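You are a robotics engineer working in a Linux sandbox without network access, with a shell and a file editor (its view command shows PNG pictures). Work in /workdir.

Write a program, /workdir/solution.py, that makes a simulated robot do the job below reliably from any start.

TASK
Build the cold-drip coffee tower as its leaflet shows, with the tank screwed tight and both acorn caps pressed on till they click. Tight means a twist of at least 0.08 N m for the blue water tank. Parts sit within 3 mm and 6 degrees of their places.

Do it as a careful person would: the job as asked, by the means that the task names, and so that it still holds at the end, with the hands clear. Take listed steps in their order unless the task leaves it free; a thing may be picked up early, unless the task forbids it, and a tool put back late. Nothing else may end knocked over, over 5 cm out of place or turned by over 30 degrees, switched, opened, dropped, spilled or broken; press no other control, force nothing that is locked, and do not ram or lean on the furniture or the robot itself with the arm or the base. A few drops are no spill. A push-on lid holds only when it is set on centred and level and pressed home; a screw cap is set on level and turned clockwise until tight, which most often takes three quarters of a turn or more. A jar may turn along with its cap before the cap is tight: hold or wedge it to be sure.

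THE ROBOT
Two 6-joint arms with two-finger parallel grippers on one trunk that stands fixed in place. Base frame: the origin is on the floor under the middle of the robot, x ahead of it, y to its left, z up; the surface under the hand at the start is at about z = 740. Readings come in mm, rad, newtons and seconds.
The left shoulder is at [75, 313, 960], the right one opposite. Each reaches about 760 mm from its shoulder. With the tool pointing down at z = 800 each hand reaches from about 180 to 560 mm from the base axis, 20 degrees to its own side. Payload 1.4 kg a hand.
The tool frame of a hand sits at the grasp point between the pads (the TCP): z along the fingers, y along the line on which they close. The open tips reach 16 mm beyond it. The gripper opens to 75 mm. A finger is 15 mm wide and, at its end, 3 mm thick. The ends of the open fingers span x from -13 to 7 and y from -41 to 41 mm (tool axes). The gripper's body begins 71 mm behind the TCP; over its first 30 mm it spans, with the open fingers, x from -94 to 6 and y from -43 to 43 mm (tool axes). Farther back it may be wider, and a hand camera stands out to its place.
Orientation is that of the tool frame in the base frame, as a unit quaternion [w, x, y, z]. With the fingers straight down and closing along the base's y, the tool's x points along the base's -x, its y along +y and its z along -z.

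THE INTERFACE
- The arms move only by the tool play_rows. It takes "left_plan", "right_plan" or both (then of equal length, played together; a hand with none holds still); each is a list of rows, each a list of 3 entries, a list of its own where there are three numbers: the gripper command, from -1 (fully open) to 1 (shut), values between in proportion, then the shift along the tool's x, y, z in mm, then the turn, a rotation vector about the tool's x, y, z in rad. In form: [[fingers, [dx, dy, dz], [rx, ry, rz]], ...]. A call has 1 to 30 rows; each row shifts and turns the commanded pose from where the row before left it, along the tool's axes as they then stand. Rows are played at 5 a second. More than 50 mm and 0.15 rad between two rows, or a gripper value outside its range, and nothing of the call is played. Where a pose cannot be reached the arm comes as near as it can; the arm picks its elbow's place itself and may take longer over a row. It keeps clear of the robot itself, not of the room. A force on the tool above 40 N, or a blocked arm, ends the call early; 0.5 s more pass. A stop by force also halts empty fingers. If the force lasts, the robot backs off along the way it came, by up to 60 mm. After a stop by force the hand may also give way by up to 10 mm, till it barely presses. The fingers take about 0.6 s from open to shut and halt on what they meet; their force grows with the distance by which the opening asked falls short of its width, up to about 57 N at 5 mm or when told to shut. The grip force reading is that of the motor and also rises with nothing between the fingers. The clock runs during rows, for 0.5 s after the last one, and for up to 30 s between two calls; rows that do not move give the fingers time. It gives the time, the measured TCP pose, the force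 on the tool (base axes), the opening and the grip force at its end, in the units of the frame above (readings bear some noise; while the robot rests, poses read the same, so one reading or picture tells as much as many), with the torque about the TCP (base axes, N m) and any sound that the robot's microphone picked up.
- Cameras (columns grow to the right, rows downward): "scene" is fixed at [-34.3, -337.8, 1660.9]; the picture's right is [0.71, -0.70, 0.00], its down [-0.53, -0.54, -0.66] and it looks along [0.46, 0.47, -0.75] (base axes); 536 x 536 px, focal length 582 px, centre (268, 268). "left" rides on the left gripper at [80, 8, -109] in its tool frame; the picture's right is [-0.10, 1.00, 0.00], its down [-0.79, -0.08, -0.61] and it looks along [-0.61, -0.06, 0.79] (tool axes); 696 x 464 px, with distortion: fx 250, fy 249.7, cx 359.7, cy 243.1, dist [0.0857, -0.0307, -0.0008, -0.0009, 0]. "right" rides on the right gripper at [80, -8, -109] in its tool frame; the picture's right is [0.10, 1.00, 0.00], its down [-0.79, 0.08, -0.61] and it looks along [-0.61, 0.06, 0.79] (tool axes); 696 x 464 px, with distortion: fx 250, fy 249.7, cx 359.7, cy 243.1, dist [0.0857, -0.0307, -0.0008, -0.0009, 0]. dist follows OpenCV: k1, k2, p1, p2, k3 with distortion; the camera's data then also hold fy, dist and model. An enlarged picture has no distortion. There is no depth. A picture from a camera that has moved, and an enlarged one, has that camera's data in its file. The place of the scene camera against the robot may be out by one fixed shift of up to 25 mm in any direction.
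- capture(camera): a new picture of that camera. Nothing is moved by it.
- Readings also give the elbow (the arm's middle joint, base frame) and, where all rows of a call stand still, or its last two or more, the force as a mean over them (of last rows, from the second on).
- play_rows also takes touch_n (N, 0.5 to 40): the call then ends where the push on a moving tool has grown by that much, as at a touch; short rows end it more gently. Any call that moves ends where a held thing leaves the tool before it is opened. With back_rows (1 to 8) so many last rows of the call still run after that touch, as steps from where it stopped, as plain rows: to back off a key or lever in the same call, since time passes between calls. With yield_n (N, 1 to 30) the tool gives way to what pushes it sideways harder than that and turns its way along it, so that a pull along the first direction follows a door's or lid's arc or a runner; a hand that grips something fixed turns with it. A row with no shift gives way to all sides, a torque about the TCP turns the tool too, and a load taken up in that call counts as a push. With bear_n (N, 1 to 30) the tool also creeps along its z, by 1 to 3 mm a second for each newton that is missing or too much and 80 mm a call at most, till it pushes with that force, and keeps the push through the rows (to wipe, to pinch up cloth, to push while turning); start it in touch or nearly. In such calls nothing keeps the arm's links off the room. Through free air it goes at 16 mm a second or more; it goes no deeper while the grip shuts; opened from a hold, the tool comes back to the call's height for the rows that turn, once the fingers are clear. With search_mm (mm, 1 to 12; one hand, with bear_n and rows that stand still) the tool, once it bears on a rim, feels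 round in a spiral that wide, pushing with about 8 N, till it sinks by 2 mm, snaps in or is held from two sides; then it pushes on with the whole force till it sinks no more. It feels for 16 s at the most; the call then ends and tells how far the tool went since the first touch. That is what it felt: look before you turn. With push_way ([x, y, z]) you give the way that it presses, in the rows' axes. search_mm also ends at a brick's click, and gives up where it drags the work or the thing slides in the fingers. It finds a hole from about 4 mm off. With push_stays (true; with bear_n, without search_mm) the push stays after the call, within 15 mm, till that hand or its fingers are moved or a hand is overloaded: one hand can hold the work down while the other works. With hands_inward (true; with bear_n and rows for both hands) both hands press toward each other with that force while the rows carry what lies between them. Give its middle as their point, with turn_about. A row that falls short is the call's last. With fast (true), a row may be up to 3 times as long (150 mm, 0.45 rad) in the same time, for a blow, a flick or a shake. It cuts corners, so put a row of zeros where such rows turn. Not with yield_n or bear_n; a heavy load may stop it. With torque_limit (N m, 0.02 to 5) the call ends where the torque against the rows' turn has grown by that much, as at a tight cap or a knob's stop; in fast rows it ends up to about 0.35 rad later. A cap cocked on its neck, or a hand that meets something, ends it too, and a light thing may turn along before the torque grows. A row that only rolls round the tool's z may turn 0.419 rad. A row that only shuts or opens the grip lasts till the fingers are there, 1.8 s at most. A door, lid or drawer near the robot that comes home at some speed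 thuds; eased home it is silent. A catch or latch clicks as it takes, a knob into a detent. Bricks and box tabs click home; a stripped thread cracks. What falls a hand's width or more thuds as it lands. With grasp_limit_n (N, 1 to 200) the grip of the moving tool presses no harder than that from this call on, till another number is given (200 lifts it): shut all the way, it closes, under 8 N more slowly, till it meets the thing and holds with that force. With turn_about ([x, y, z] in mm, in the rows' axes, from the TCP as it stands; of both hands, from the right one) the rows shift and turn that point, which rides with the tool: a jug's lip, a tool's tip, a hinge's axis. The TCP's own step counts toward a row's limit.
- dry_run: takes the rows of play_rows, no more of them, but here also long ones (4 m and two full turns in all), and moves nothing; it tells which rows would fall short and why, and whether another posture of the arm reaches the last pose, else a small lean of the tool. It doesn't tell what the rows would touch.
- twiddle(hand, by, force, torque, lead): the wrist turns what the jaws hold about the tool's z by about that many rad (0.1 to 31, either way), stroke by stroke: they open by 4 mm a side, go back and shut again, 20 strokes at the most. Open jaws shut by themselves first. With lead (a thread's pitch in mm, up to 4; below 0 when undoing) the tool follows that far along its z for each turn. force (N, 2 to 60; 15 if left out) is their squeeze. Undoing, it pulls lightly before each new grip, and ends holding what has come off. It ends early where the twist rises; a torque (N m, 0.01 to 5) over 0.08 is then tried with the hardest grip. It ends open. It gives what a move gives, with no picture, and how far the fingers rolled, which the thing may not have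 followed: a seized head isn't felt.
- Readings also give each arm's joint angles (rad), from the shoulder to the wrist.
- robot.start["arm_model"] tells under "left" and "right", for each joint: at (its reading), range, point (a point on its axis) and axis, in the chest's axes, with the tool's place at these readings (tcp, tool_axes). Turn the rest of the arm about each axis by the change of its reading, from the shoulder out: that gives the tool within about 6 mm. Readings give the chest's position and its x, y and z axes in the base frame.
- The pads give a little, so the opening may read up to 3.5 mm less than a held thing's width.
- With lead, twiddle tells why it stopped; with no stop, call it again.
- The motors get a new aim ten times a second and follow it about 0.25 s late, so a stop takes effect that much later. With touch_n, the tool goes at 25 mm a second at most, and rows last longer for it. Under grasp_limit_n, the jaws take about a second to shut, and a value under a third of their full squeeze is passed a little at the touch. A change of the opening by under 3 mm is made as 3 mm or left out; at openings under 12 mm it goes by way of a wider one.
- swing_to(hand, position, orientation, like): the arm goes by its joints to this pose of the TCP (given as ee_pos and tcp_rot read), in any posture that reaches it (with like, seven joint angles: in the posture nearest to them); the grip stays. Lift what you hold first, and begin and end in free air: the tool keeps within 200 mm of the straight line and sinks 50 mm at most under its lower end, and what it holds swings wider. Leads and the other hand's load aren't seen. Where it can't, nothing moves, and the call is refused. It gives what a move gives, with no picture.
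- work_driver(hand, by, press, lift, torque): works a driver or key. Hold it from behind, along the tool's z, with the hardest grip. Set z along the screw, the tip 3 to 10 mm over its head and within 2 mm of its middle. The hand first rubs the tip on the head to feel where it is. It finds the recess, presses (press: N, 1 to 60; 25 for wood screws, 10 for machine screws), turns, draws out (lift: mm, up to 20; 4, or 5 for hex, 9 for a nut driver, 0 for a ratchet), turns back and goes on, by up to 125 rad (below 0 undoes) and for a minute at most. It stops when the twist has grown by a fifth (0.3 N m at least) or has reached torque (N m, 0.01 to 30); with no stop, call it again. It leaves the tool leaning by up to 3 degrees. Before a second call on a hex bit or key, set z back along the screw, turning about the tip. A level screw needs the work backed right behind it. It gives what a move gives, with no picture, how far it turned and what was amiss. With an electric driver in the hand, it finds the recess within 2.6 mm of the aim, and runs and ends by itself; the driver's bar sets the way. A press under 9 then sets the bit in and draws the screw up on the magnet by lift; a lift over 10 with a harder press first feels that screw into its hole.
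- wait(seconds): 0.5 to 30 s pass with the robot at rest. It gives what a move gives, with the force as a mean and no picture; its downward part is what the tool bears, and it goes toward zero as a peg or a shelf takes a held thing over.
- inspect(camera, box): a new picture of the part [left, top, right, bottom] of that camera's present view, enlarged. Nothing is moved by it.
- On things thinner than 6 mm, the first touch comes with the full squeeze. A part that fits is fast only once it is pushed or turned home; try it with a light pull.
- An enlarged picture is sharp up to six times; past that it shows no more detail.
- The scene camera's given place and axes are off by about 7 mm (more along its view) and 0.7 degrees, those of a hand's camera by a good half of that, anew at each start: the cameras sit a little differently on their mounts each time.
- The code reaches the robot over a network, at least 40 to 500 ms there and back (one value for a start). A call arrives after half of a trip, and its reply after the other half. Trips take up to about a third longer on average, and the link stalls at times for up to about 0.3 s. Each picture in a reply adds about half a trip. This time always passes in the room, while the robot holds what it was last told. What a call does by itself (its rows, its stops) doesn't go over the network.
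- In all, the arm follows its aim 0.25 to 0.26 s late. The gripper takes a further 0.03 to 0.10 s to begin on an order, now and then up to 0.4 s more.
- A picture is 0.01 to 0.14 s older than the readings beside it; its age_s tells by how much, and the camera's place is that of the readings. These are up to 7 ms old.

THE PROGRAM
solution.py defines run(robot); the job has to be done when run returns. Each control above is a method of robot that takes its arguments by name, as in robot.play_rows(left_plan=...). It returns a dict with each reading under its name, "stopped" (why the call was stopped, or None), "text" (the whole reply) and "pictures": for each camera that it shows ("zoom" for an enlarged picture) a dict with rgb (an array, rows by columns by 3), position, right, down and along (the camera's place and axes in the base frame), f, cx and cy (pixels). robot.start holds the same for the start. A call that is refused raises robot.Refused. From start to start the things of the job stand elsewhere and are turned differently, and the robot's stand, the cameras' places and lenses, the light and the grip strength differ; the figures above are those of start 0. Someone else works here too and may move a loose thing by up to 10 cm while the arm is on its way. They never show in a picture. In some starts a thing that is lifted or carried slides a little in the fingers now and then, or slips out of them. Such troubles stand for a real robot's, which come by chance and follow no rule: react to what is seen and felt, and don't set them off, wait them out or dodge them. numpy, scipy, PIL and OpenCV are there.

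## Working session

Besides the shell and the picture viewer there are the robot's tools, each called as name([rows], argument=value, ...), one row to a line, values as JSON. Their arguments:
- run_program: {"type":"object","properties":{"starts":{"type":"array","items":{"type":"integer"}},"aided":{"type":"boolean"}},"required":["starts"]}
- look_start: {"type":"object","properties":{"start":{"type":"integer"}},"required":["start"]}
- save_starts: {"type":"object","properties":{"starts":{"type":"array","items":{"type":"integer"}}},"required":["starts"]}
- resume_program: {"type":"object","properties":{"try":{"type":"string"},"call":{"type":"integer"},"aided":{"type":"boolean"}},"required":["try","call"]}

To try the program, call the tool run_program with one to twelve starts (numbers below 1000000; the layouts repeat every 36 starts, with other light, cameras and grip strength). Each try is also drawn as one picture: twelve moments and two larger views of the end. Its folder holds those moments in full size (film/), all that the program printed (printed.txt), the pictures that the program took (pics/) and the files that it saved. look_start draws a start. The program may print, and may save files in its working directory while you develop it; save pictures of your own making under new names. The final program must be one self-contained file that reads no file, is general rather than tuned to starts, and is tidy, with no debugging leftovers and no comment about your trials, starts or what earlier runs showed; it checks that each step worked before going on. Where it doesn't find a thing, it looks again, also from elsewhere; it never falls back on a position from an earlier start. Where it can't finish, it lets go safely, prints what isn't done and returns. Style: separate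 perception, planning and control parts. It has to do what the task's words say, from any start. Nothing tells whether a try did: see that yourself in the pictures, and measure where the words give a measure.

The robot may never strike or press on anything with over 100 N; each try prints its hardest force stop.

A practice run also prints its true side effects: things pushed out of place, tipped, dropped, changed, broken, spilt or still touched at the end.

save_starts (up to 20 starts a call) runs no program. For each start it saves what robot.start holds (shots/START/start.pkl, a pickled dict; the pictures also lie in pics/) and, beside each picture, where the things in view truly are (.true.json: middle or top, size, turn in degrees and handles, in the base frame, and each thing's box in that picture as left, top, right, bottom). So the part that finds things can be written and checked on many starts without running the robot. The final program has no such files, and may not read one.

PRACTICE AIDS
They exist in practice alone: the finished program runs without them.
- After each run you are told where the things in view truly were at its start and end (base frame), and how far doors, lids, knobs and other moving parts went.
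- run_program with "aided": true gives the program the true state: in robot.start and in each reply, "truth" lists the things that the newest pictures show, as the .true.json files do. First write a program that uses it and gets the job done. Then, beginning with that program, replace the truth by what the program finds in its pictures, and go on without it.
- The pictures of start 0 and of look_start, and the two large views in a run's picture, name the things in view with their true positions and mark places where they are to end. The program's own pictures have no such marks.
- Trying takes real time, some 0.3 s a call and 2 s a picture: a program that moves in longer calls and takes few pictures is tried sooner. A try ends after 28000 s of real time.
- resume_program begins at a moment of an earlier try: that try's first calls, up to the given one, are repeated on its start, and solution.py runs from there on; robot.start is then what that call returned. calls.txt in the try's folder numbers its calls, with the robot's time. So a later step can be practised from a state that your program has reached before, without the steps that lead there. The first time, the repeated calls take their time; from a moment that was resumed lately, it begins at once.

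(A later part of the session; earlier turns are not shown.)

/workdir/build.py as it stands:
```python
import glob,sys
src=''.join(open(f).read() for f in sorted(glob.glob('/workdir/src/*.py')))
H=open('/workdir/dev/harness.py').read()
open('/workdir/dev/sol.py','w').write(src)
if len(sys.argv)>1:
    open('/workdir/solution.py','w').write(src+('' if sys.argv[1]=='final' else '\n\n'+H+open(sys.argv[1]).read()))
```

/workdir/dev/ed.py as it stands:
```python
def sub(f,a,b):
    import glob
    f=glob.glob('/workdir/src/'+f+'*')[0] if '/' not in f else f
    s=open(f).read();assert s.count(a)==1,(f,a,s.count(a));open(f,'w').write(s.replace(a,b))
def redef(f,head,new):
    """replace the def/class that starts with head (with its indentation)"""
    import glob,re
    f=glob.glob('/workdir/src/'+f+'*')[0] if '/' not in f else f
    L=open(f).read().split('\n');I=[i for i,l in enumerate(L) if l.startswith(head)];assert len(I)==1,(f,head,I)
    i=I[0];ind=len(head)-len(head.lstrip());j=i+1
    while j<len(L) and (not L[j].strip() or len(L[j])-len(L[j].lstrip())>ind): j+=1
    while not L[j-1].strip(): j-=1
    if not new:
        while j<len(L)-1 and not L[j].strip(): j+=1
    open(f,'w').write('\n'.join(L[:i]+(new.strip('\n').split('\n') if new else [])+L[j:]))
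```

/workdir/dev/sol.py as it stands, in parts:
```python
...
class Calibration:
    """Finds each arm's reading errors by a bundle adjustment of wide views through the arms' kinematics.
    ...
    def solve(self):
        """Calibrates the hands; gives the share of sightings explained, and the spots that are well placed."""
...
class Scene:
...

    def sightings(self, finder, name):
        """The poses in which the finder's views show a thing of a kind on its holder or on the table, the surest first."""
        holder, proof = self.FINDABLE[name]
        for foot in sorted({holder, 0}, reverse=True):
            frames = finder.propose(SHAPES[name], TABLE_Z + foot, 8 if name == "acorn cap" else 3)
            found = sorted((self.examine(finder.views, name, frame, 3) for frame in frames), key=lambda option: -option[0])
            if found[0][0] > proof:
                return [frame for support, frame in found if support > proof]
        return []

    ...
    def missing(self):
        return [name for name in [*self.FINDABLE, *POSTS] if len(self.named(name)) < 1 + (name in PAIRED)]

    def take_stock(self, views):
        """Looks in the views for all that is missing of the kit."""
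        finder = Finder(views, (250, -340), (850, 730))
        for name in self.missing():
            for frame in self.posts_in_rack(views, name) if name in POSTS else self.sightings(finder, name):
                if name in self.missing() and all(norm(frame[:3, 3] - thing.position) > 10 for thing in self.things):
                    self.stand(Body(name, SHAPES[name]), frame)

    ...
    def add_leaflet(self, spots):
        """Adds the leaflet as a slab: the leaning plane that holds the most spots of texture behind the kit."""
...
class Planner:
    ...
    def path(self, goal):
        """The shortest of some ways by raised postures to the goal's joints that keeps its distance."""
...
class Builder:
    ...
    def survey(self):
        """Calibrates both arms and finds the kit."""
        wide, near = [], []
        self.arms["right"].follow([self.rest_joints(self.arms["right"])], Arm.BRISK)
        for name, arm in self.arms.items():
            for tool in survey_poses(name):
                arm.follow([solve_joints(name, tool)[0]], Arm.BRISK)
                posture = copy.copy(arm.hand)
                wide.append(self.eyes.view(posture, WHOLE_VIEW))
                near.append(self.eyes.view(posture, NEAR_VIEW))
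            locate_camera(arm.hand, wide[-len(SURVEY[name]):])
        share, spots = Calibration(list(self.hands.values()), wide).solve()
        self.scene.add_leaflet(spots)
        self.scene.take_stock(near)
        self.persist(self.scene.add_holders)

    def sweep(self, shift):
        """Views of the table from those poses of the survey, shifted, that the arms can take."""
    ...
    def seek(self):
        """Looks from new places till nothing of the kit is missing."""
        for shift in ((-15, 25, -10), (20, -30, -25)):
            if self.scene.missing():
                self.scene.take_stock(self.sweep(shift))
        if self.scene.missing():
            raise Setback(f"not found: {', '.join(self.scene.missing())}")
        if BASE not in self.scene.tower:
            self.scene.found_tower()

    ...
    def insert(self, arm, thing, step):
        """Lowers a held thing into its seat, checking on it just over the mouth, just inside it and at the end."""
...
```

```bash
cd /workdir && cat src/50_planning.py
```

```text
# ======================================================================================
# Planning: grips, postures and paths that keep clear of the scene
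# ======================================================================================

STANDOFF, LIFT, HOVER = 55.0, 50.0, 22.0


def backed_off(tool, distance=STANDOFF):
    return tool @ pose((0, 0, -distance))


def open_width(thing):
    return min(PARTS[thing.name].width + 2 * PARTS[thing.name].gap, FULL_OPENING)


def tip_height(name, grip):
    """How high over a part's foot the fingertips end with a grip on it."""
    return min(apply(grip, FINGERS[side][0].skin + (0, side * PARTS[name].width / 2, 0))[:, 2].min() for side in FINGERS)


def drop_height(name, grip):
    """How far above its seat a part has to be let go because the fingers can't follow it."""
    return max(PARTS[name].rim + 1 - tip_height(name, grip), 0.0)


class Station(NamedTuple):
    """A place at which a thing is taken or let go."""
    frame: np.ndarray
    rise: float  # how far the thing goes straight up from there
    period: float = 0.0  # the thing may be turned there by multiples of this; 0 if any turn will do
    in_tower: bool = False


class Planner:
    """Plans for one hand in the scene as it stands; bodies to ignore are no obstacles."""
    LEAST_ROOM = 0.05
    WIDE_BERTH, ARM_MARGIN = 25.0, 35.0
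    RAISED = np.array([-0.1, 1.35, 0.9])

    def __init__(self, scene, hand, ignore=()):
        self.scene, self.hand = scene, hand
        self.load = [apply(inverse(hand.pose) @ thing.pose, thing.shape.skin)
                     for thing in scene.held_by(hand) if thing not in ignore]
        self.obstacles = scene.fixtures + [(thing.shape, thing.pose) for thing in scene.things
                                           if thing.parent is not hand and thing not in ignore]
        other = scene.hands[OTHER[hand.name]]
        if other not in ignore:
            self.avoid(other)

    def avoid(self, hand, margin=ARM_MARGIN):
        self.obstacles += [(Padded(shape, margin), frame) for shape, frame in hand.solids()]

    def skin(self, joints, opening=None):
        """Points all over the arm and its load."""
        hand = self.hand.at(joints, opening)
        return np.vstack([apply(frame, shape.skin) for shape, frame in hand.solids()]
                         + [apply(hand.pose, points) for points in self.load])

    def gaps(self, points, extra=()):
        """How far each point is from the nearest obstacle, up to a wide berth."""
        gaps = np.full(len(points), self.WIDE_BERTH)
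        low, high = points.min(axis=0), points.max(axis=0)
        for shape, frame in [*self.obstacles, *extra]:
            centre = apply(frame, (shape.low + shape.high) / 2)
            half = np.abs(frame[:3, :3]) @ (shape.high - shape.low) / 2 + self.WIDE_BERTH
            if np.all(centre + half > low) and np.all(centre - half < high):
                near = np.nonzero(np.all(np.abs(points - centre) < half, axis=1))[0]
                gaps[near] = np.minimum(gaps[near], shape.distance(apply(inverse(frame), points[near])))
        return gaps

    def is_roomy(self, joints):
        return self.gaps(self.skin(joints)).min() >= self.WIDE_BERTH

    def strain(self, tools):
        """What it costs the arm to take all these poses; infinite if it can't."""
        joints, rooms = zip(*map(self.hand.joints_for, tools))
        if min(rooms) < self.LEAST_ROOM:
            return np.inf
        return 60 * max(0.22 - min(rooms), 0) ** 2 + 0.6 * (joints[0][4] - np.pi / 2) ** 2 + 0.25 * joints[0][5] ** 2

    def crowding(self, tool, opening, extra):
        """What it costs that the open hand comes near other things on its way to a pose; infinite if it touches."""
        cost = 0.0
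        for distance in (0, STANDOFF / 2, STANDOFF):
            points = self.skin(self.hand.joints_for(backed_off(tool, distance))[0], opening)
            wanted = np.clip(0.13 * (norm(points - apply(tool, PINCH)) - opening / 2), 1.5, 20)
            share = np.min(self.gaps(points, extra) / wanted)
            if share < 0.3:
                return np.inf
            cost = max(cost, 8 * max(1 - share, 0) ** 2)
        return cost

    def best_turn(self, thing, grip, station):
        """The cost and the tool's pose for the turn of a thing at a station that suits a grip best."""
        top = station.frame[:3, 3] + station.rise * UP
        frame = shifted(station.frame, station.in_tower * (drop_height(thing.name, grip) + 1) * UP)
        extra = [] if thing.parent is self.hand else [(thing.shape, frame)]
        turns = np.arange(0, 6.28, station.period or 12 * DEG)
        tools = np.array([frame @ pose(turn=angle * UP) @ grip for angle in turns])
        tools = tools[solve_joints(self.hand.name, tools)[1] > -0.15]
        strains = [self.strain([tool, shifted(tool, top - frame[:3, 3]), backed_off(tool)]) for tool in tools]
        best = (np.inf, None)
        for index in np.argsort(strains):
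            if strains[index] < best[0]:
                cost = strains[index] + self.crowding(tools[index], open_width(thing), extra)
                best = min(best, (cost, tools[index]), key=lambda option: option[0])
        return best

    def best_grip(self, thing, destination=None):
        """The tool's pose for taking a thing so that it can be brought to a station; None if there is none."""
        best = (np.inf, None)
        for cost, grip in sorted(grips_for(thing.name), key=lambda option: option[0]):
            if cost < best[0]:
                taking, tool = self.best_turn(thing, grip, Station(thing.pose, LIFT, PARTS[thing.name].period))
                cost += taking
                if destination and cost < best[0]:
                    cost += self.best_turn(thing, grip, destination)[0]
                best = min(best, (cost, tool), key=lambda option: option[0])
        return best[1]

    def free_spots(self, thing):
        """Stations on the table with room around them for a thing, the roomiest and nearest to the left arm first."""
        spots = np.array(list(itertools.product(range(360, 600, 20), range(-140, 640, 20), [TABLE_Z + 8.0])))
        room = np.min([shape.distance(apply(inverse(frame), spots)) for shape, frame in self.obstacles[1:]], axis=0)
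        room -= thing.shape.radius
        merits = np.minimum(room, 40) - 0.1 * norm(spots - SHOULDER["left"]) - 0.1 * norm(spots - thing.position)
        return [Station(pose(spots[index] - 8 * UP), LIFT) for index in np.argsort(-merits) if room[index] > 12]

    def hook(self, shelf, pull):
        """The pose in which the shut fingertips reach into a shelf's middle hole to draw it along; None if there is none."""
        best = (np.inf, None)
        for tilt, swing in itertools.product(np.arange(20, 56, 5) * DEG, np.arange(-30, 31, 10) * DEG):
            tool = tool_pose(shelf.position + 3 * UP, tilt, bearing(self.hand.name, shelf.position) + swing) @ pose((-5, 0, -16))
            cost = self.strain([tool, shifted(tool, 30 * UP), shifted(tool, pull)]) + tilt ** 2
            if cost < best[0]:
                cost += sum(self.crowding(shifted(tool, share * pull), 0, []) for share in (0, 0.5, 1))
                best = min(best, (cost, tool), key=lambda option: option[0])
        return best[1]

    def swing(self, thing, way):
        """How far the hand can circle a thing that it holds, counter-clockwise (way 1) or clockwise (-1)."""
        angle = 0.0
        while abs(angle) < 100 * DEG:
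            tool = turned(self.hand.pose, (angle + way * 5 * DEG) * UP, thing.position)
            if self.strain([tool, backed_off(tool, 30)]) > 2 or self.crowding(tool, open_width(thing), []) > 1:
                break
            angle += way * 5 * DEG
        return angle

    def path(self, goal):
        """The shortest of some ways by raised postures to the goal's joints that keeps its distance."""
        ends = (self.hand.joints, goal)
        tips = [forward(self.hand.name, joints)[:3, 3] for joints in ends]
        slack = [self.gaps(self.skin(joints)).min() for joints in ends]

        @functools.cache
        def margin(first, last):
            least = np.inf
            for joints in np.linspace(first, last, int(travel(np.subtract(last, first)) / 25) + 2):
                tip = forward(self.hand.name, joints)[:3, 3]
                wanted = min(self.WIDE_BERTH, *(0.7 * gap - 1 + 0.15 * norm(tip - end) for gap, end in zip(slack, tips)))
                least = min(least, self.gaps(self.skin(joints)).min() - wanted)
                if least < -10:
                    break
            return least

        def detours(joints):
            raised = np.r_[joints[0], self.RAISED, joints[4:]]
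            return ([joints + share * (raised - joints) for share in (0, 0.25, 0.55, 1)]
                    + [joints - [0, angle, 0, 0, 0, 0] for angle in (0.1, 0.22, 0.4)])

        routes = [[ends[0], first, last, goal] for first, last in itertools.product(*map(detours, ends))]
        best = (-10.0, None)
        for route in sorted(routes, key=lambda route: sum(map(travel, np.diff(route, axis=0)))):
            least = min(margin(tuple(first), tuple(last)) for first, last in zip(route, route[1:]))
            best = max(best, (least, route[1:]), key=lambda option: option[0])
            if least >= 0:
                break
        return best[1]

    def watch_post(self, points, screens, other_eye):
        """The joints from which this hand's camera best sees the points, across the sight of another eye."""
        centre, options = points.mean(axis=0), []
        for swing, dip, distance in itertools.product(np.arange(-60, 61, 15) * DEG, np.array([15, 28, 40]) * DEG, (270, 340, 430)):
            heading = bearing(self.hand.name, centre) + swing
            eye = centre - distance * tool_pose(centre, np.pi / 2 - dip, heading)[:3, 2]
            tool = tool_pose(eye, 57 * DEG - dip, heading) @ pose(-self.hand.mount[:3, 3])
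            alike = unit(eye - centre) @ unit(other_eye - centre)
            cost = self.strain([tool]) + 3 * alike ** 2 + distance / 300 - dip
            if np.isfinite(cost):
                options.append((cost + 4 * hidden(points, eye, screens).mean(), self.hand.joints_for(tool)[0]))
        options.sort(key=lambda option: option[0])
        return next((joints for _, joints in options if self.is_roomy(joints)), None)


def grips_for(name):
    """Ways to hold a part: what each costs, and the tool's pose in the part's frame.

    The jaws close level, but a board may also be pinched by two opposite edges, with the hand leaning across it.
    """
    part, board = PARTS[name], isinstance(SHAPES[name], Plate)
    tilts = np.arange(-45, 46, 15) if board else np.arange(10, 81, 5)
    leans = np.array([0, -7, 7, -13, 13] if board else [0]) * DEG
    headings = np.arange(0, part.period, 15 * DEG) if part.period and not board else [0.0]
    for tilt, lean, heading, (rank, tips) in itertools.product(tilts * DEG, leans, headings, enumerate(part.tips)):
        grip = pose(turn=(lean, 0, 0)) @ tool_pose((0, 0, 0), tilt, heading) @ pose(-PINCH)
        lowest = min(apply(grip, FINGERS[side][0].skin + (0, side * part.width / 2, 0))[:, 2].min() for side in FINGERS)
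        if bool(lean) == (tips < -3):
            yield 1.5 * tilt ** 2 + 3 * abs(lean) + 0.3 * rank, shifted(grip, (tips - lowest) * UP)
```

```bash
cd /workdir && cat src/40_perception.py | head -120; cat dev/t1.py; cat dev/harness.py | head -150
```

```text
# ======================================================================================
# Perception: bodies with uncertain poses, fitted to the edges in the hand cameras' pictures
# ======================================================================================

class Body:
    """Something that rests on a parent, off its resting pose by deviation (in units of its spread)."""

    def __init__(self, name="", shape=None):
        self.name, self.shape = name, shape
        self.parent, self.rest, self.spread, self.deviation = None, np.eye(4), np.zeros((6, 6)), np.zeros(6)

    def settle(self, frame, spread, parent=None, axes=None):
        """Rests it at a pose; the spread (3 in mm, 3 in degrees) holds in its own axes, or in those given."""
        self.parent, self.deviation = parent, np.zeros(6)
        self.rest = inverse(parent.pose) @ frame if parent else frame
        self.spread = np.diag(np.multiply(spread, [1, 1, 1, DEG, DEG, DEG]))
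        if axes is not None:
            self.spread = adjoint(inverse(frame) @ axes) @ self.spread

    @property
    def pose(self):
        step = self.spread @ self.deviation
        local = self.rest @ pose(step[:3], step[3:])
        return self.parent.pose @ local if self.parent else local

    @property
    def position(self):
        return self.pose[:3, 3]

    def twists(self):
        """The twist about the base origin that each unit of deviation gives."""
        return adjoint(self.pose) @ self.spread

    def lineage(self):
        return [self] + (self.parent.lineage() if self.parent else [])


class Hand(Body):
    """Where a tool truly is: on its stand, by the joint readings plus their offsets, sag under weight and play."""
    PLAY = np.array([0.12, 0.08, 0.08, 0.13, 0.13, 0.13]) * DEG
    WEIGHT_CENTRE = (-35.0, 0.0, -100.0)
    MOST_ELBOW_ERROR = 10.3 * DEG

    def __init__(self, name, start):
        super().__init__(name)
        self.spread = np.diag(self.PLAY)
        self.stand, self.offsets, self.sag, self.lens = np.eye(4), np.zeros(6), np.zeros(6), 1.0
        self.read(start)
        picture = start["pictures"][name]
        axes = Rotation.from_matrix(np.c_[picture["right"], picture["down"], picture["along"]]).as_matrix()
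        self.mount = inverse(forward(name, self.joints)) @ pose(picture["position"], axes)

    def read(self, reply):
        turn = Rotation.from_quat(np.roll(reply[f"{self.name}_tcp_rot"], -1)).as_matrix()
        self.joints = solve_joints(self.name, pose(reply[f"{self.name}_ee_pos"], turn))[0]
        self.opening, self.squeeze = reply[f"{self.name}_width"], reply[f"{self.name}_grip_force"]

    def levers(self, joints):
        """The lever (m) of the gripper's weight about each joint."""
        tool, points, axes = chain(self.name, joints)
        return np.cross(apply(tool, self.WEIGHT_CENTRE) - points, axes)[:, 2] / 1000

    def error(self, joints):
        """True joint angles less read ones."""
        return self.offsets + self.sag * self.levers(joints) + self.spread @ self.deviation

    @property
    def true_joints(self):
        return self.joints + self.error(self.joints)

    def footing(self, joints, way=1):
        """The stand as it acts at read joints (way 1) or true ones (-1): a nearly straight arm can't take all its shift."""
        bend = joints[2] - STRAIGHT_ELBOW
        pitch, yaw = joints[1] + bend / 2, -SIDE[self.name] * joints[0]
        along = way * np.array([np.sin(pitch) * np.cos(yaw), np.sin(pitch) * np.sin(yaw), np.cos(pitch)])
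        shift = (apply(self.stand, SHOULDER[self.name]) - SHOULDER[self.name]) @ along
        bends = np.maximum(bend + np.array([1, 0, -1]) * self.MOST_ELBOW_ERROR, 0)
        least, reach, most = (UPPER_ARM + FOREARM_SPAN) * np.cos(bends / 2)
        return shifted(self.stand, (min(max(shift, least - reach), most - reach) - shift) * along)

    @property
    def pose(self):
        return self.footing(self.joints) @ forward(self.name, self.true_joints)

    def joint_twists(self):
        _, points, axes = chain(self.name, self.true_joints)
        return adjoint(self.footing(self.joints)) @ np.vstack([np.cross(points, axes).T, axes.T])

    def twists(self):
        return self.joint_twists() @ self.spread

    def pieces(self, opening):
        """The gripper's solids in tool axes."""
        fingers = [(piece, pose((0, side * opening / 2, 0))) for side in FINGERS for piece in FINGERS[side]]
        return fingers + [(piece, np.eye(4)) for piece in PALM] + [(CAMERA_CASE, self.mount)]

    def solids(self):
        """The solids of the gripper and of the arm's links."""
        tool, points, axes = chain(self.name, self.true_joints)
        ways = unit(np.diff(points[1:5], axis=0))
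        links = [pose(point, np.c_[way, axes[1], np.cross(way, axes[1])]) for point, way in zip(points[1:], ways)]
        pieces = [(shape, tool @ frame) for shape, frame in self.pieces(self.opening)]
        footing = self.footing(self.joints)
        return [(shape, footing @ frame) for shape, frame in [*pieces, *zip(LINKS, links)]]

    def joints_for(self, tool):
        """The readings at which the tool truly has a pose, and the room that they leave to the arm's limits."""
        true_joints, true_room = solve_joints(self.name, tool)
        joints, room = solve_joints(self.name, inverse(self.footing(true_joints, -1)) @ tool)
        joints = joints - self.error(joints - self.error(joints))
        return joints, min(room, true_room, *(joints - JOINT_LOW), *(JOINT_HIGH - joints))

    def at(self, joints, opening=None):
        """A copy of this hand in another posture."""
        other = copy.copy(self)
        other.joints, other.opening = joints, self.opening if opening is None else opening
        return other

_run = run
def run(robot):
    real = sys.stdout; sys.stdout = open('out.txt', 'w', buffering=1); os.makedirs('L', exist_ok=True)
    robot = Rec(robot); _run(robot)
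    print(*[l[:110] for l in open('out.txt').read().split('\n') if l.startswith(('Trying', 'Stopped', 'Not done', 'The tower'))][-4:], sep='\n', file=real)
# appended to the program in development
import sys, os, pickle, time, traceback
sys.path.insert(0, '/workdir/dev')
import lib0
cv2.setNumThreads(1)
np.set_printoptions(precision=1, suppress=True, linewidth=220)
DEV = dict(n=0, calls=0, t=0.0)
class Rec(lib0.Rec):
    def _put(s, name, kw, r):
        DEV['calls'] += name != 'start'; DEV['t'] = r.get('time_s', DEV['t'])
        if r.get('truth'): DEV['truth'] = r['truth']
        extra = [l for l in r.get('text', '').split('\n') if l and not l.startswith(('left', 'right', 'chest', 'time', 'head'))]
        if name not in ('inspect', 'start', 'capture') and (extra or r.get('stopped')): print('   TEXT', DEV['calls'], r.get('stopped'), extra)
        super()._put(name, kw, r)
def overlay(view, outlines):
    im = np.ascontiguousarray(view.image[..., ::-1])
    for o in outlines:
        if o.view is view:
            for a, k in zip(o.project()[0], o.matches()):
                if np.all(np.abs(a) < 5000): cv2.circle(im, (int(a[0]*16), int(a[1]*16)), 14, (0,255,0) if k else (0,0,255), -1, cv2.LINE_AA, 4)
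    return im[::-1, ::-1]
def six(T): return np.r_[T[:3, 3], rotvec(T) / DEG]
def dump(obj, name):
    import types
    mod = sys.modules.setdefault('sol', types.ModuleType('sol'))
    for k, v in list(globals().items()):
        if isinstance(v, type) and v.__module__ in (__name__, 'sol'): v.__module__ = 'sol'; setattr(mod, k, v)
    class P(pickle.Pickler):
        def persistent_id(s, o):
            if isinstance(o, (Lathe, Plate)): return next((k for k, v in SHAPES.items() if v is o), None)
    with open(name, 'wb') as f: P(f).dump(obj)
def undump(name):
    class U(pickle.Unpickler):
        def persistent_load(s, k): return SHAPES[k]
        def find_class(s, m, n): return globals()[n] if m == 'sol' else super().find_class(m, n)
    return U(open(name, 'rb')).load()
def wrap(cls, name):
    def deco(f):
        old = getattr(cls, name); setattr(cls, name, lambda *a, **k: f(old, *a, **k))
    return deco
@wrap(Eyes, 'close_up')
def _(old, self, *a, **k):
    v = old(self, *a, **k); DEV.setdefault('views', []).append((v, DEV['calls'])); return v
@wrap(Eyes, 'look')
def _(old, self, hands, points, groups, *a, **k):
    DEV['n'] += 1; DEV['views'] = []; t = time.process_time(); thing = groups[-1][-1]; before = thing.pose
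    dump((self.scene, hands, points, groups), 'L/%03d.pkl' % DEV['n'])
    fit = old(self, hands, points, groups, *a, **k)
    line = '  look %d c%d t%.0f cpu%.1f %s sup %.2f moved %s' % (DEV['n'], DEV['calls'], DEV['t'], time.process_time() - t, thing.name[:7], fit.support(thing), np.r_[thing.position - before[:3, 3], rotvec(thing.pose @ inverse(before)) / DEG])
    if len(groups) > 1:
        line += ' tower ' + ' '.join('%d' % (100 * fit.support(b)) for b in groups[0])
        if DEV.get('step'): line += ' off seat %s tilt %.1f' % (thing.position - self.scene.seat(*DEV['step'])[0][:3, 3], tilt_of(thing.pose) / DEG)
    line += ' hand ' + ' '.join('%.1f' % norm(h.deviation) for h in hands)
    print(line)
    cv2.imwrite('L/%03d.jpg' % DEV['n'], np.hstack([cv2.resize(overlay(v, fit.outlines), (696, 464)) for v, _ in DEV['views']]))
    pickle.dump([(c, v.nominal_focal, v.centre) for v, c in DEV['views']], open('L/%03d.views' % DEV['n'], 'wb'))
    return fit
@wrap(Arm, 'steer')
def _(old, self, tool, point, *a, **k):
    c = DEV['calls']; r = old(self, tool, point, *a, **k)
    print('   steer', DEV['calls'] - c, r, apply(self.hand.pose, point) - apply(tool, point), 'rot', rotvec(self.hand.pose @ inverse(tool)) / DEG); return r
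@wrap(Arm, 'lower')
def _(old, self, tool, point, *a, **k):
    c = DEV['calls']; DEV['trail'] = []; r = old(self, tool, point, *a, **k)
    print('   lower', DEV['calls'] - c, r, ' '.join('%.1f,%.1f,%.1f' % tuple(-m) for m in DEV['trail'] + [self.miss(tool, point)]), 'rot', rotvec(self.hand.pose @ inverse(tool)) / DEG); return r
@wrap(Arm, 'correction')
def _(old, self, shift, point, tool):
    DEV.setdefault('trail', []).append(self.miss(tool, point)); return old(self, shift, point, tool)
@wrap(Builder, 'stroke')
def _(old, self, arm, tool, foot, span, near, idle):
    DEV['tw'] = []; i = np.median(idle[-20:] or [0.1]); r = old(self, arm, tool, foot, span, near, idle)
    print('   twists c%d span %.0f idle %.0f' % (DEV['calls'], span / DEG, 100 * i), *DEV['tw'], r, *self.sounds); return r
@wrap(Arm, 'twist')
def _(old, self):
    r = old(self); s, b = (truth('square'), truth('base')) if 'truth' in DEV else (None, None)
    DEV['tw'].append('%.0f' % (100 * r) + ('/%d' % ((s['yaw'] - b['yaw'] + 90) % 180 - 90) if s and b else '')); return r
@wrap(Builder, 'build')
def _(old, self, step):
    DEV['step'] = step; print('STEP', step)
    try: r = old(self, step)
    except Exception: fail(); raise
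    checkpoint(self, STEPS.index(step)); return r
@wrap(Builder, 'survey')
def _(old, self):
    try: r = old(self)
    except Exception: fail(); raise
    checkpoint(self, 'survey'); return r
@wrap(Builder, 'press_home')
def _(old, self, arm, *a, **k):
    DEV['trail'] = []; r = old(self, arm, *a, **k)
    print('   press', bool(self.sounds), 3 * len(DEV['trail']), 'N', self.sounds, ' '.join('%.1f,%.1f,%.1f' % tuple(-m) for m in DEV['trail'][1:])); return r
@wrap(Arm, 'call')
def _(old, self, *a, **k):
    self.robot.tag = dict(h=self.hand.name, before=self.command, where=[f.name for f in traceback.extract_stack()[-14:] if f.name not in ('_', '<lambda>')]); return old(self, *a, **k)
@wrap(Arm, 'shut')
def _(old, self, *a, **k):
    p = self.hand.pose; r = old(self, *a, **k); T = self.hand.pose
    print('   shut', self.hand.name, self.hand.opening, 'tilt %.0f head %.0f' % (np.arccos(-T[2,2]) / DEG, np.arctan2(T[1,2], T[0,2]) / DEG), 'hand moved', six(inverse(p) @ T)); return r
def begin(robot, state=None):
    sys.stdout = open('out.txt', 'w', buffering=1); os.makedirs('L', exist_ok=True)
    robot = Rec(robot); B = Builder(robot)
    if state:
        scene, arms, B.left_by, B.taken_at = undump(state); B.hands = scene.hands; B.scene = B.eyes.scene = scene
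        for n, arm in B.arms.items():
            arm.hand, arm.hands = B.hands[n], list(B.hands.values()); arm.command, arm.jaws, arm.in_step = arms[n]
    return B
def checkpoint(B, name):
    dump((B.scene, {n: (a.command, a.jaws, a.in_step) for n, a in B.arms.items()}, B.left_by, B.taken_at), 'L/state_%s.pkl' % name); print('CHECKPOINT', name, 'call', DEV['calls'], 't', DEV['t'], 'cpu %.0f' % time.process_time(), 'rss', __import__('resource').getrusage(0).ru_maxrss // 1024, time.strftime('%H:%M'))
def fail():
    e = sys.exc_info()[1]; print('FAIL', repr(e), [(f.name, f.lineno) for f in traceback.extract_tb(e.__traceback__) if f.name not in ('_', '<lambda>')])
def begin_at(robot, run, look, call, hand='left', jaws=1.0):
    robot.start['pictures'] = {h: robot.capture(camera=h)['pictures'][h] for h in HANDS}
    B = begin(robot); L = lib0.load('/workdir/runs/' + run)
    scene = undump('/workdir/runs/%s/L/%03d.pkl' % (run, look))[0]; B.hands = scene.hands; B.scene = B.eyes.scene = scene
    for n, arm in B.arms.items():
        arm.hand, arm.hands = B.hands[n], list(B.hands.values()); arm.hand.read(robot.start)
        arm.command = next((e['tag']['before'] for e in L[call + 1:] if e['name'] != 'inspect' and e['tag']['h'] == n), arm.hand.joints)
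    B.arms[hand].jaws = jaws
    return B
def truth(name): return next((t for t in DEV['truth'] if name in t['name']), None)
```

```bash
cd /workdir && python3 - <<'EOF'
import sys; sys.path.insert(0,'dev')
from ed import *
sub('44','def sightings(self, finder, name):','def sightings(self, finder, name, rigour):')
sub('44','''            if found[0][0] > proof:
                return [frame for support, frame in found if support > proof]''','''            if found[0][0] > rigour * proof:
                return [frame for support, frame in found if support > rigour * proof]''')
sub('44','''    def take_stock(self, views):
        """Looks in the views for all that is missing of the kit."""''','''    def take_stock(self, views, rigour=1.0):
        """Looks in the views for all that is missing of the kit, asking for a share of the usual proof."""''')
sub('44','self.sightings(finder, name):','self.sightings(finder, name, rigour):')
sub('70','''        for shift in ((-15, 25, -10), (20, -30, -25)):
            if self.scene.missing():
                self.scene.take_stock(self.sweep(shift))''','''        for shift, rigour in (((-15, 25, -10), 1.0), ((20, -30, -25), 0.55)):
            if self.scene.missing():
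                self.scene.take_stock(self.sweep(shift), rigour)''')
EOF
grep -n "def solve" -A22 src/42_calibration.py | head -50
```

```text
139:    def solve(self):
140-        """Calibrates the hands; gives the share of sightings explained, and the spots that are well placed."""
141-        for tolerance in np.maximum(60 * 0.65 ** np.arange(20), 0.4):
142-            misses = self.improve(tolerance)
143-        self.publish()
144-        sure = (np.bincount(self.spot_of, misses < 0.7) >= 4) & (self.spots[:, 3] > 0.1)
145-        return np.mean(misses < 0.7), self.MIDDLE + 1000 * self.spots[sure, :3] / self.spots[sure, 3:]
```

```bash
cd /workdir && python3 - <<'EOF'
import sys; sys.path.insert(0,'dev')
from ed import *
sub('42','"""Calibrates the hands; gives the share of sightings explained, and the spots that are well placed."""','"""Calibrates the hands; gives the spots that are well placed."""')
sub('42','return np.mean(misses < 0.7), self.MIDDLE','return self.MIDDLE')
sub('70','''        share, spots = Calibration(list(self.hands.values()), wide).solve()
        self.scene.add_leaflet(spots)''','''        self.scene.add_leaflet(Calibration(list(self.hands.values()), wide).solve())''')
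EOF
python3 build.py; grep -n "solve()" dev/*.py | head -5; time python3 dev/mock.py 0 2 3 4 5 6 7 8 9 10 11 12 13 2>&1 | cut -c1-200 | head -40
```

```text
dev/cal.py:8:    t=time.time();C=Calibration(list(hands.values()),wide);t1=time.time();share,X=C.solve()
dev/sol.py:1649:        self.scene.add_leaflet(Calibration(list(self.hands.values()), wide).solve())
2 ok 803s cpu 22 corL15/+36 carL15/+24 funL15/+12 twoL50/-21 twoL55/-33 rouL15/-84 colL20/+0 cupL25/-12 filL25/-24 disL25/-36 socL65/-57 socR50/+15 squL20/+56 acoL35/-48 acoL30/-36 valL35/-55 tanL35/-
3 ok 803s cpu 17 corL15/+24 carL20/+36 funL20/+24 twoL40/-26 twoL50/-26 rouL20/+26 colL25/+0 cupL25/-12 filL30/-24 disL25/-36 socL60/-50 socR60/+10 squL32/+44 acoL40/-48 acoL30/-48 valL35/-46 tanL40/-
4 ok 879s cpu 24 corL30/+84 carL15/+36 funL15/+24 twoL70/-25 twoL75/-37 rouL15/+95 colL20/+12 cupL25/+0 filL25/-12 disL25/-36 socR65/+23 socL35/-14 socR65/+11 DRAW squL20/-45 acoL25/-36 acoL35/-48 val
5 ok 831s cpu 22 corL15/+48 carL15/+24 funL15/+12 twoL55/-25 twoL60/-25 rouL7/+4 colL20/+0 cupL25/-12 filL25/-36 disL25/-36 socL70/-37 socR65/+35 DRAW squL20/-46 acoL30/-48 acoL35/-48 valL35/-18 tanL3
6 ok 829s cpu 20 corL30/+84 carL15/+24 funL15/+12 twoL55/-29 twoL55/-41 rouL15/+86 colL20/+0 cupL25/-12 filL30/-24 disL25/-48 socL65/-65 socL70/-77 squL20/-54 acoL25/-24 acoL40/-48 valL35/-34 tanL35/-
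7 ok 793s cpu 21 corL10/+24 carL10/+36 funL10/+24 twoL35/-27 twoL40/-27 rouL15/+76 colL15/+12 cupL15/-12 filL20/-24 disL15/-36 socL50/-39 socL60/-15 squL32/+55 acoL25/-36 acoL25/-48 valL25/+3 tanL30/-
8 ok 811s cpu 19 corL10/+12 carL10/+36 funL10/+12 twoL40/-32 twoL45/-32 rouL15/+80 colL10/+12 cupL15/-12 filL20/-24 disL15/-36 socL50/-56 socL65/-8 squL20/+40 acoL25/-48 acoL35/-12 valL25/-6 tanL25/-3
9 ok 817s cpu 32 corL10/+12 carL10/+24 funL10/+0 twoL45/-21 twoL50/-33 rouL15/+78 colL10/-12 cupL15/-24 filL15/-36 disL15/-36 socL50/-33 socL60/-57 squL30/+78 acoL20/-60 acoL45/+12 valL25/-14 tanL25/-
10 ok 853s cpu 24 corL35/+72 carL15/+24 funL15/+12 twoL50/-33 twoL55/-57 rouL13/+2 colL20/+12 cupL25/-12 filL25/-24 disL25/-36 socR60/+15 socL30/-16 socR60/+15 DRAW squL20/-48 acoL30/-48 acoL35/-12 va
11 ok 831s cpu 22 corL10/+24 carL10/+24 funL10/+12 twoL40/-9 twoL45/-21 rouL15/+80 colL10/+12 cupL15/-12 filL20/-24 disL15/-36 socL45/-21 socL50/-33 squL13/-10 acoL20/-48 acoL25/-60 valL25/-23 tanL25/
12 ok 798s cpu 23 corL35/+72 carL20/+24 funL20/+24 twoL55/-25 twoL60/-25 rouL15/-78 colL25/+12 cupL30/-12 filL30/-24 disL30/-36 socR65/+23 socR60/+11 squL32/-57 acoL30/-48 acoL40/-48 valL35/-37 tanL40
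13 ok 796s cpu 21 corL20/+0 carL10/+24 funL15/+12 twoL60/-13 twoL65/-25 rouL15/+87 colL15/+0 cupL20/-24 filL25/-24 disL20/-36 socL70/-37 socR55/+11 squL20/+47 acoL35/-36 acoL25/-12 valL30/-44 tanL35/-
real	4m27.883s
user	4m27.723s
sys	0m0.080s
```

```bash
cd /workdir && python3 build.py dev/t1.py && df -h . | tail -1 && du -sh runs
```

```text
/dev/vda        252G  4.5G   77G   6% /
3.0G	runs
```

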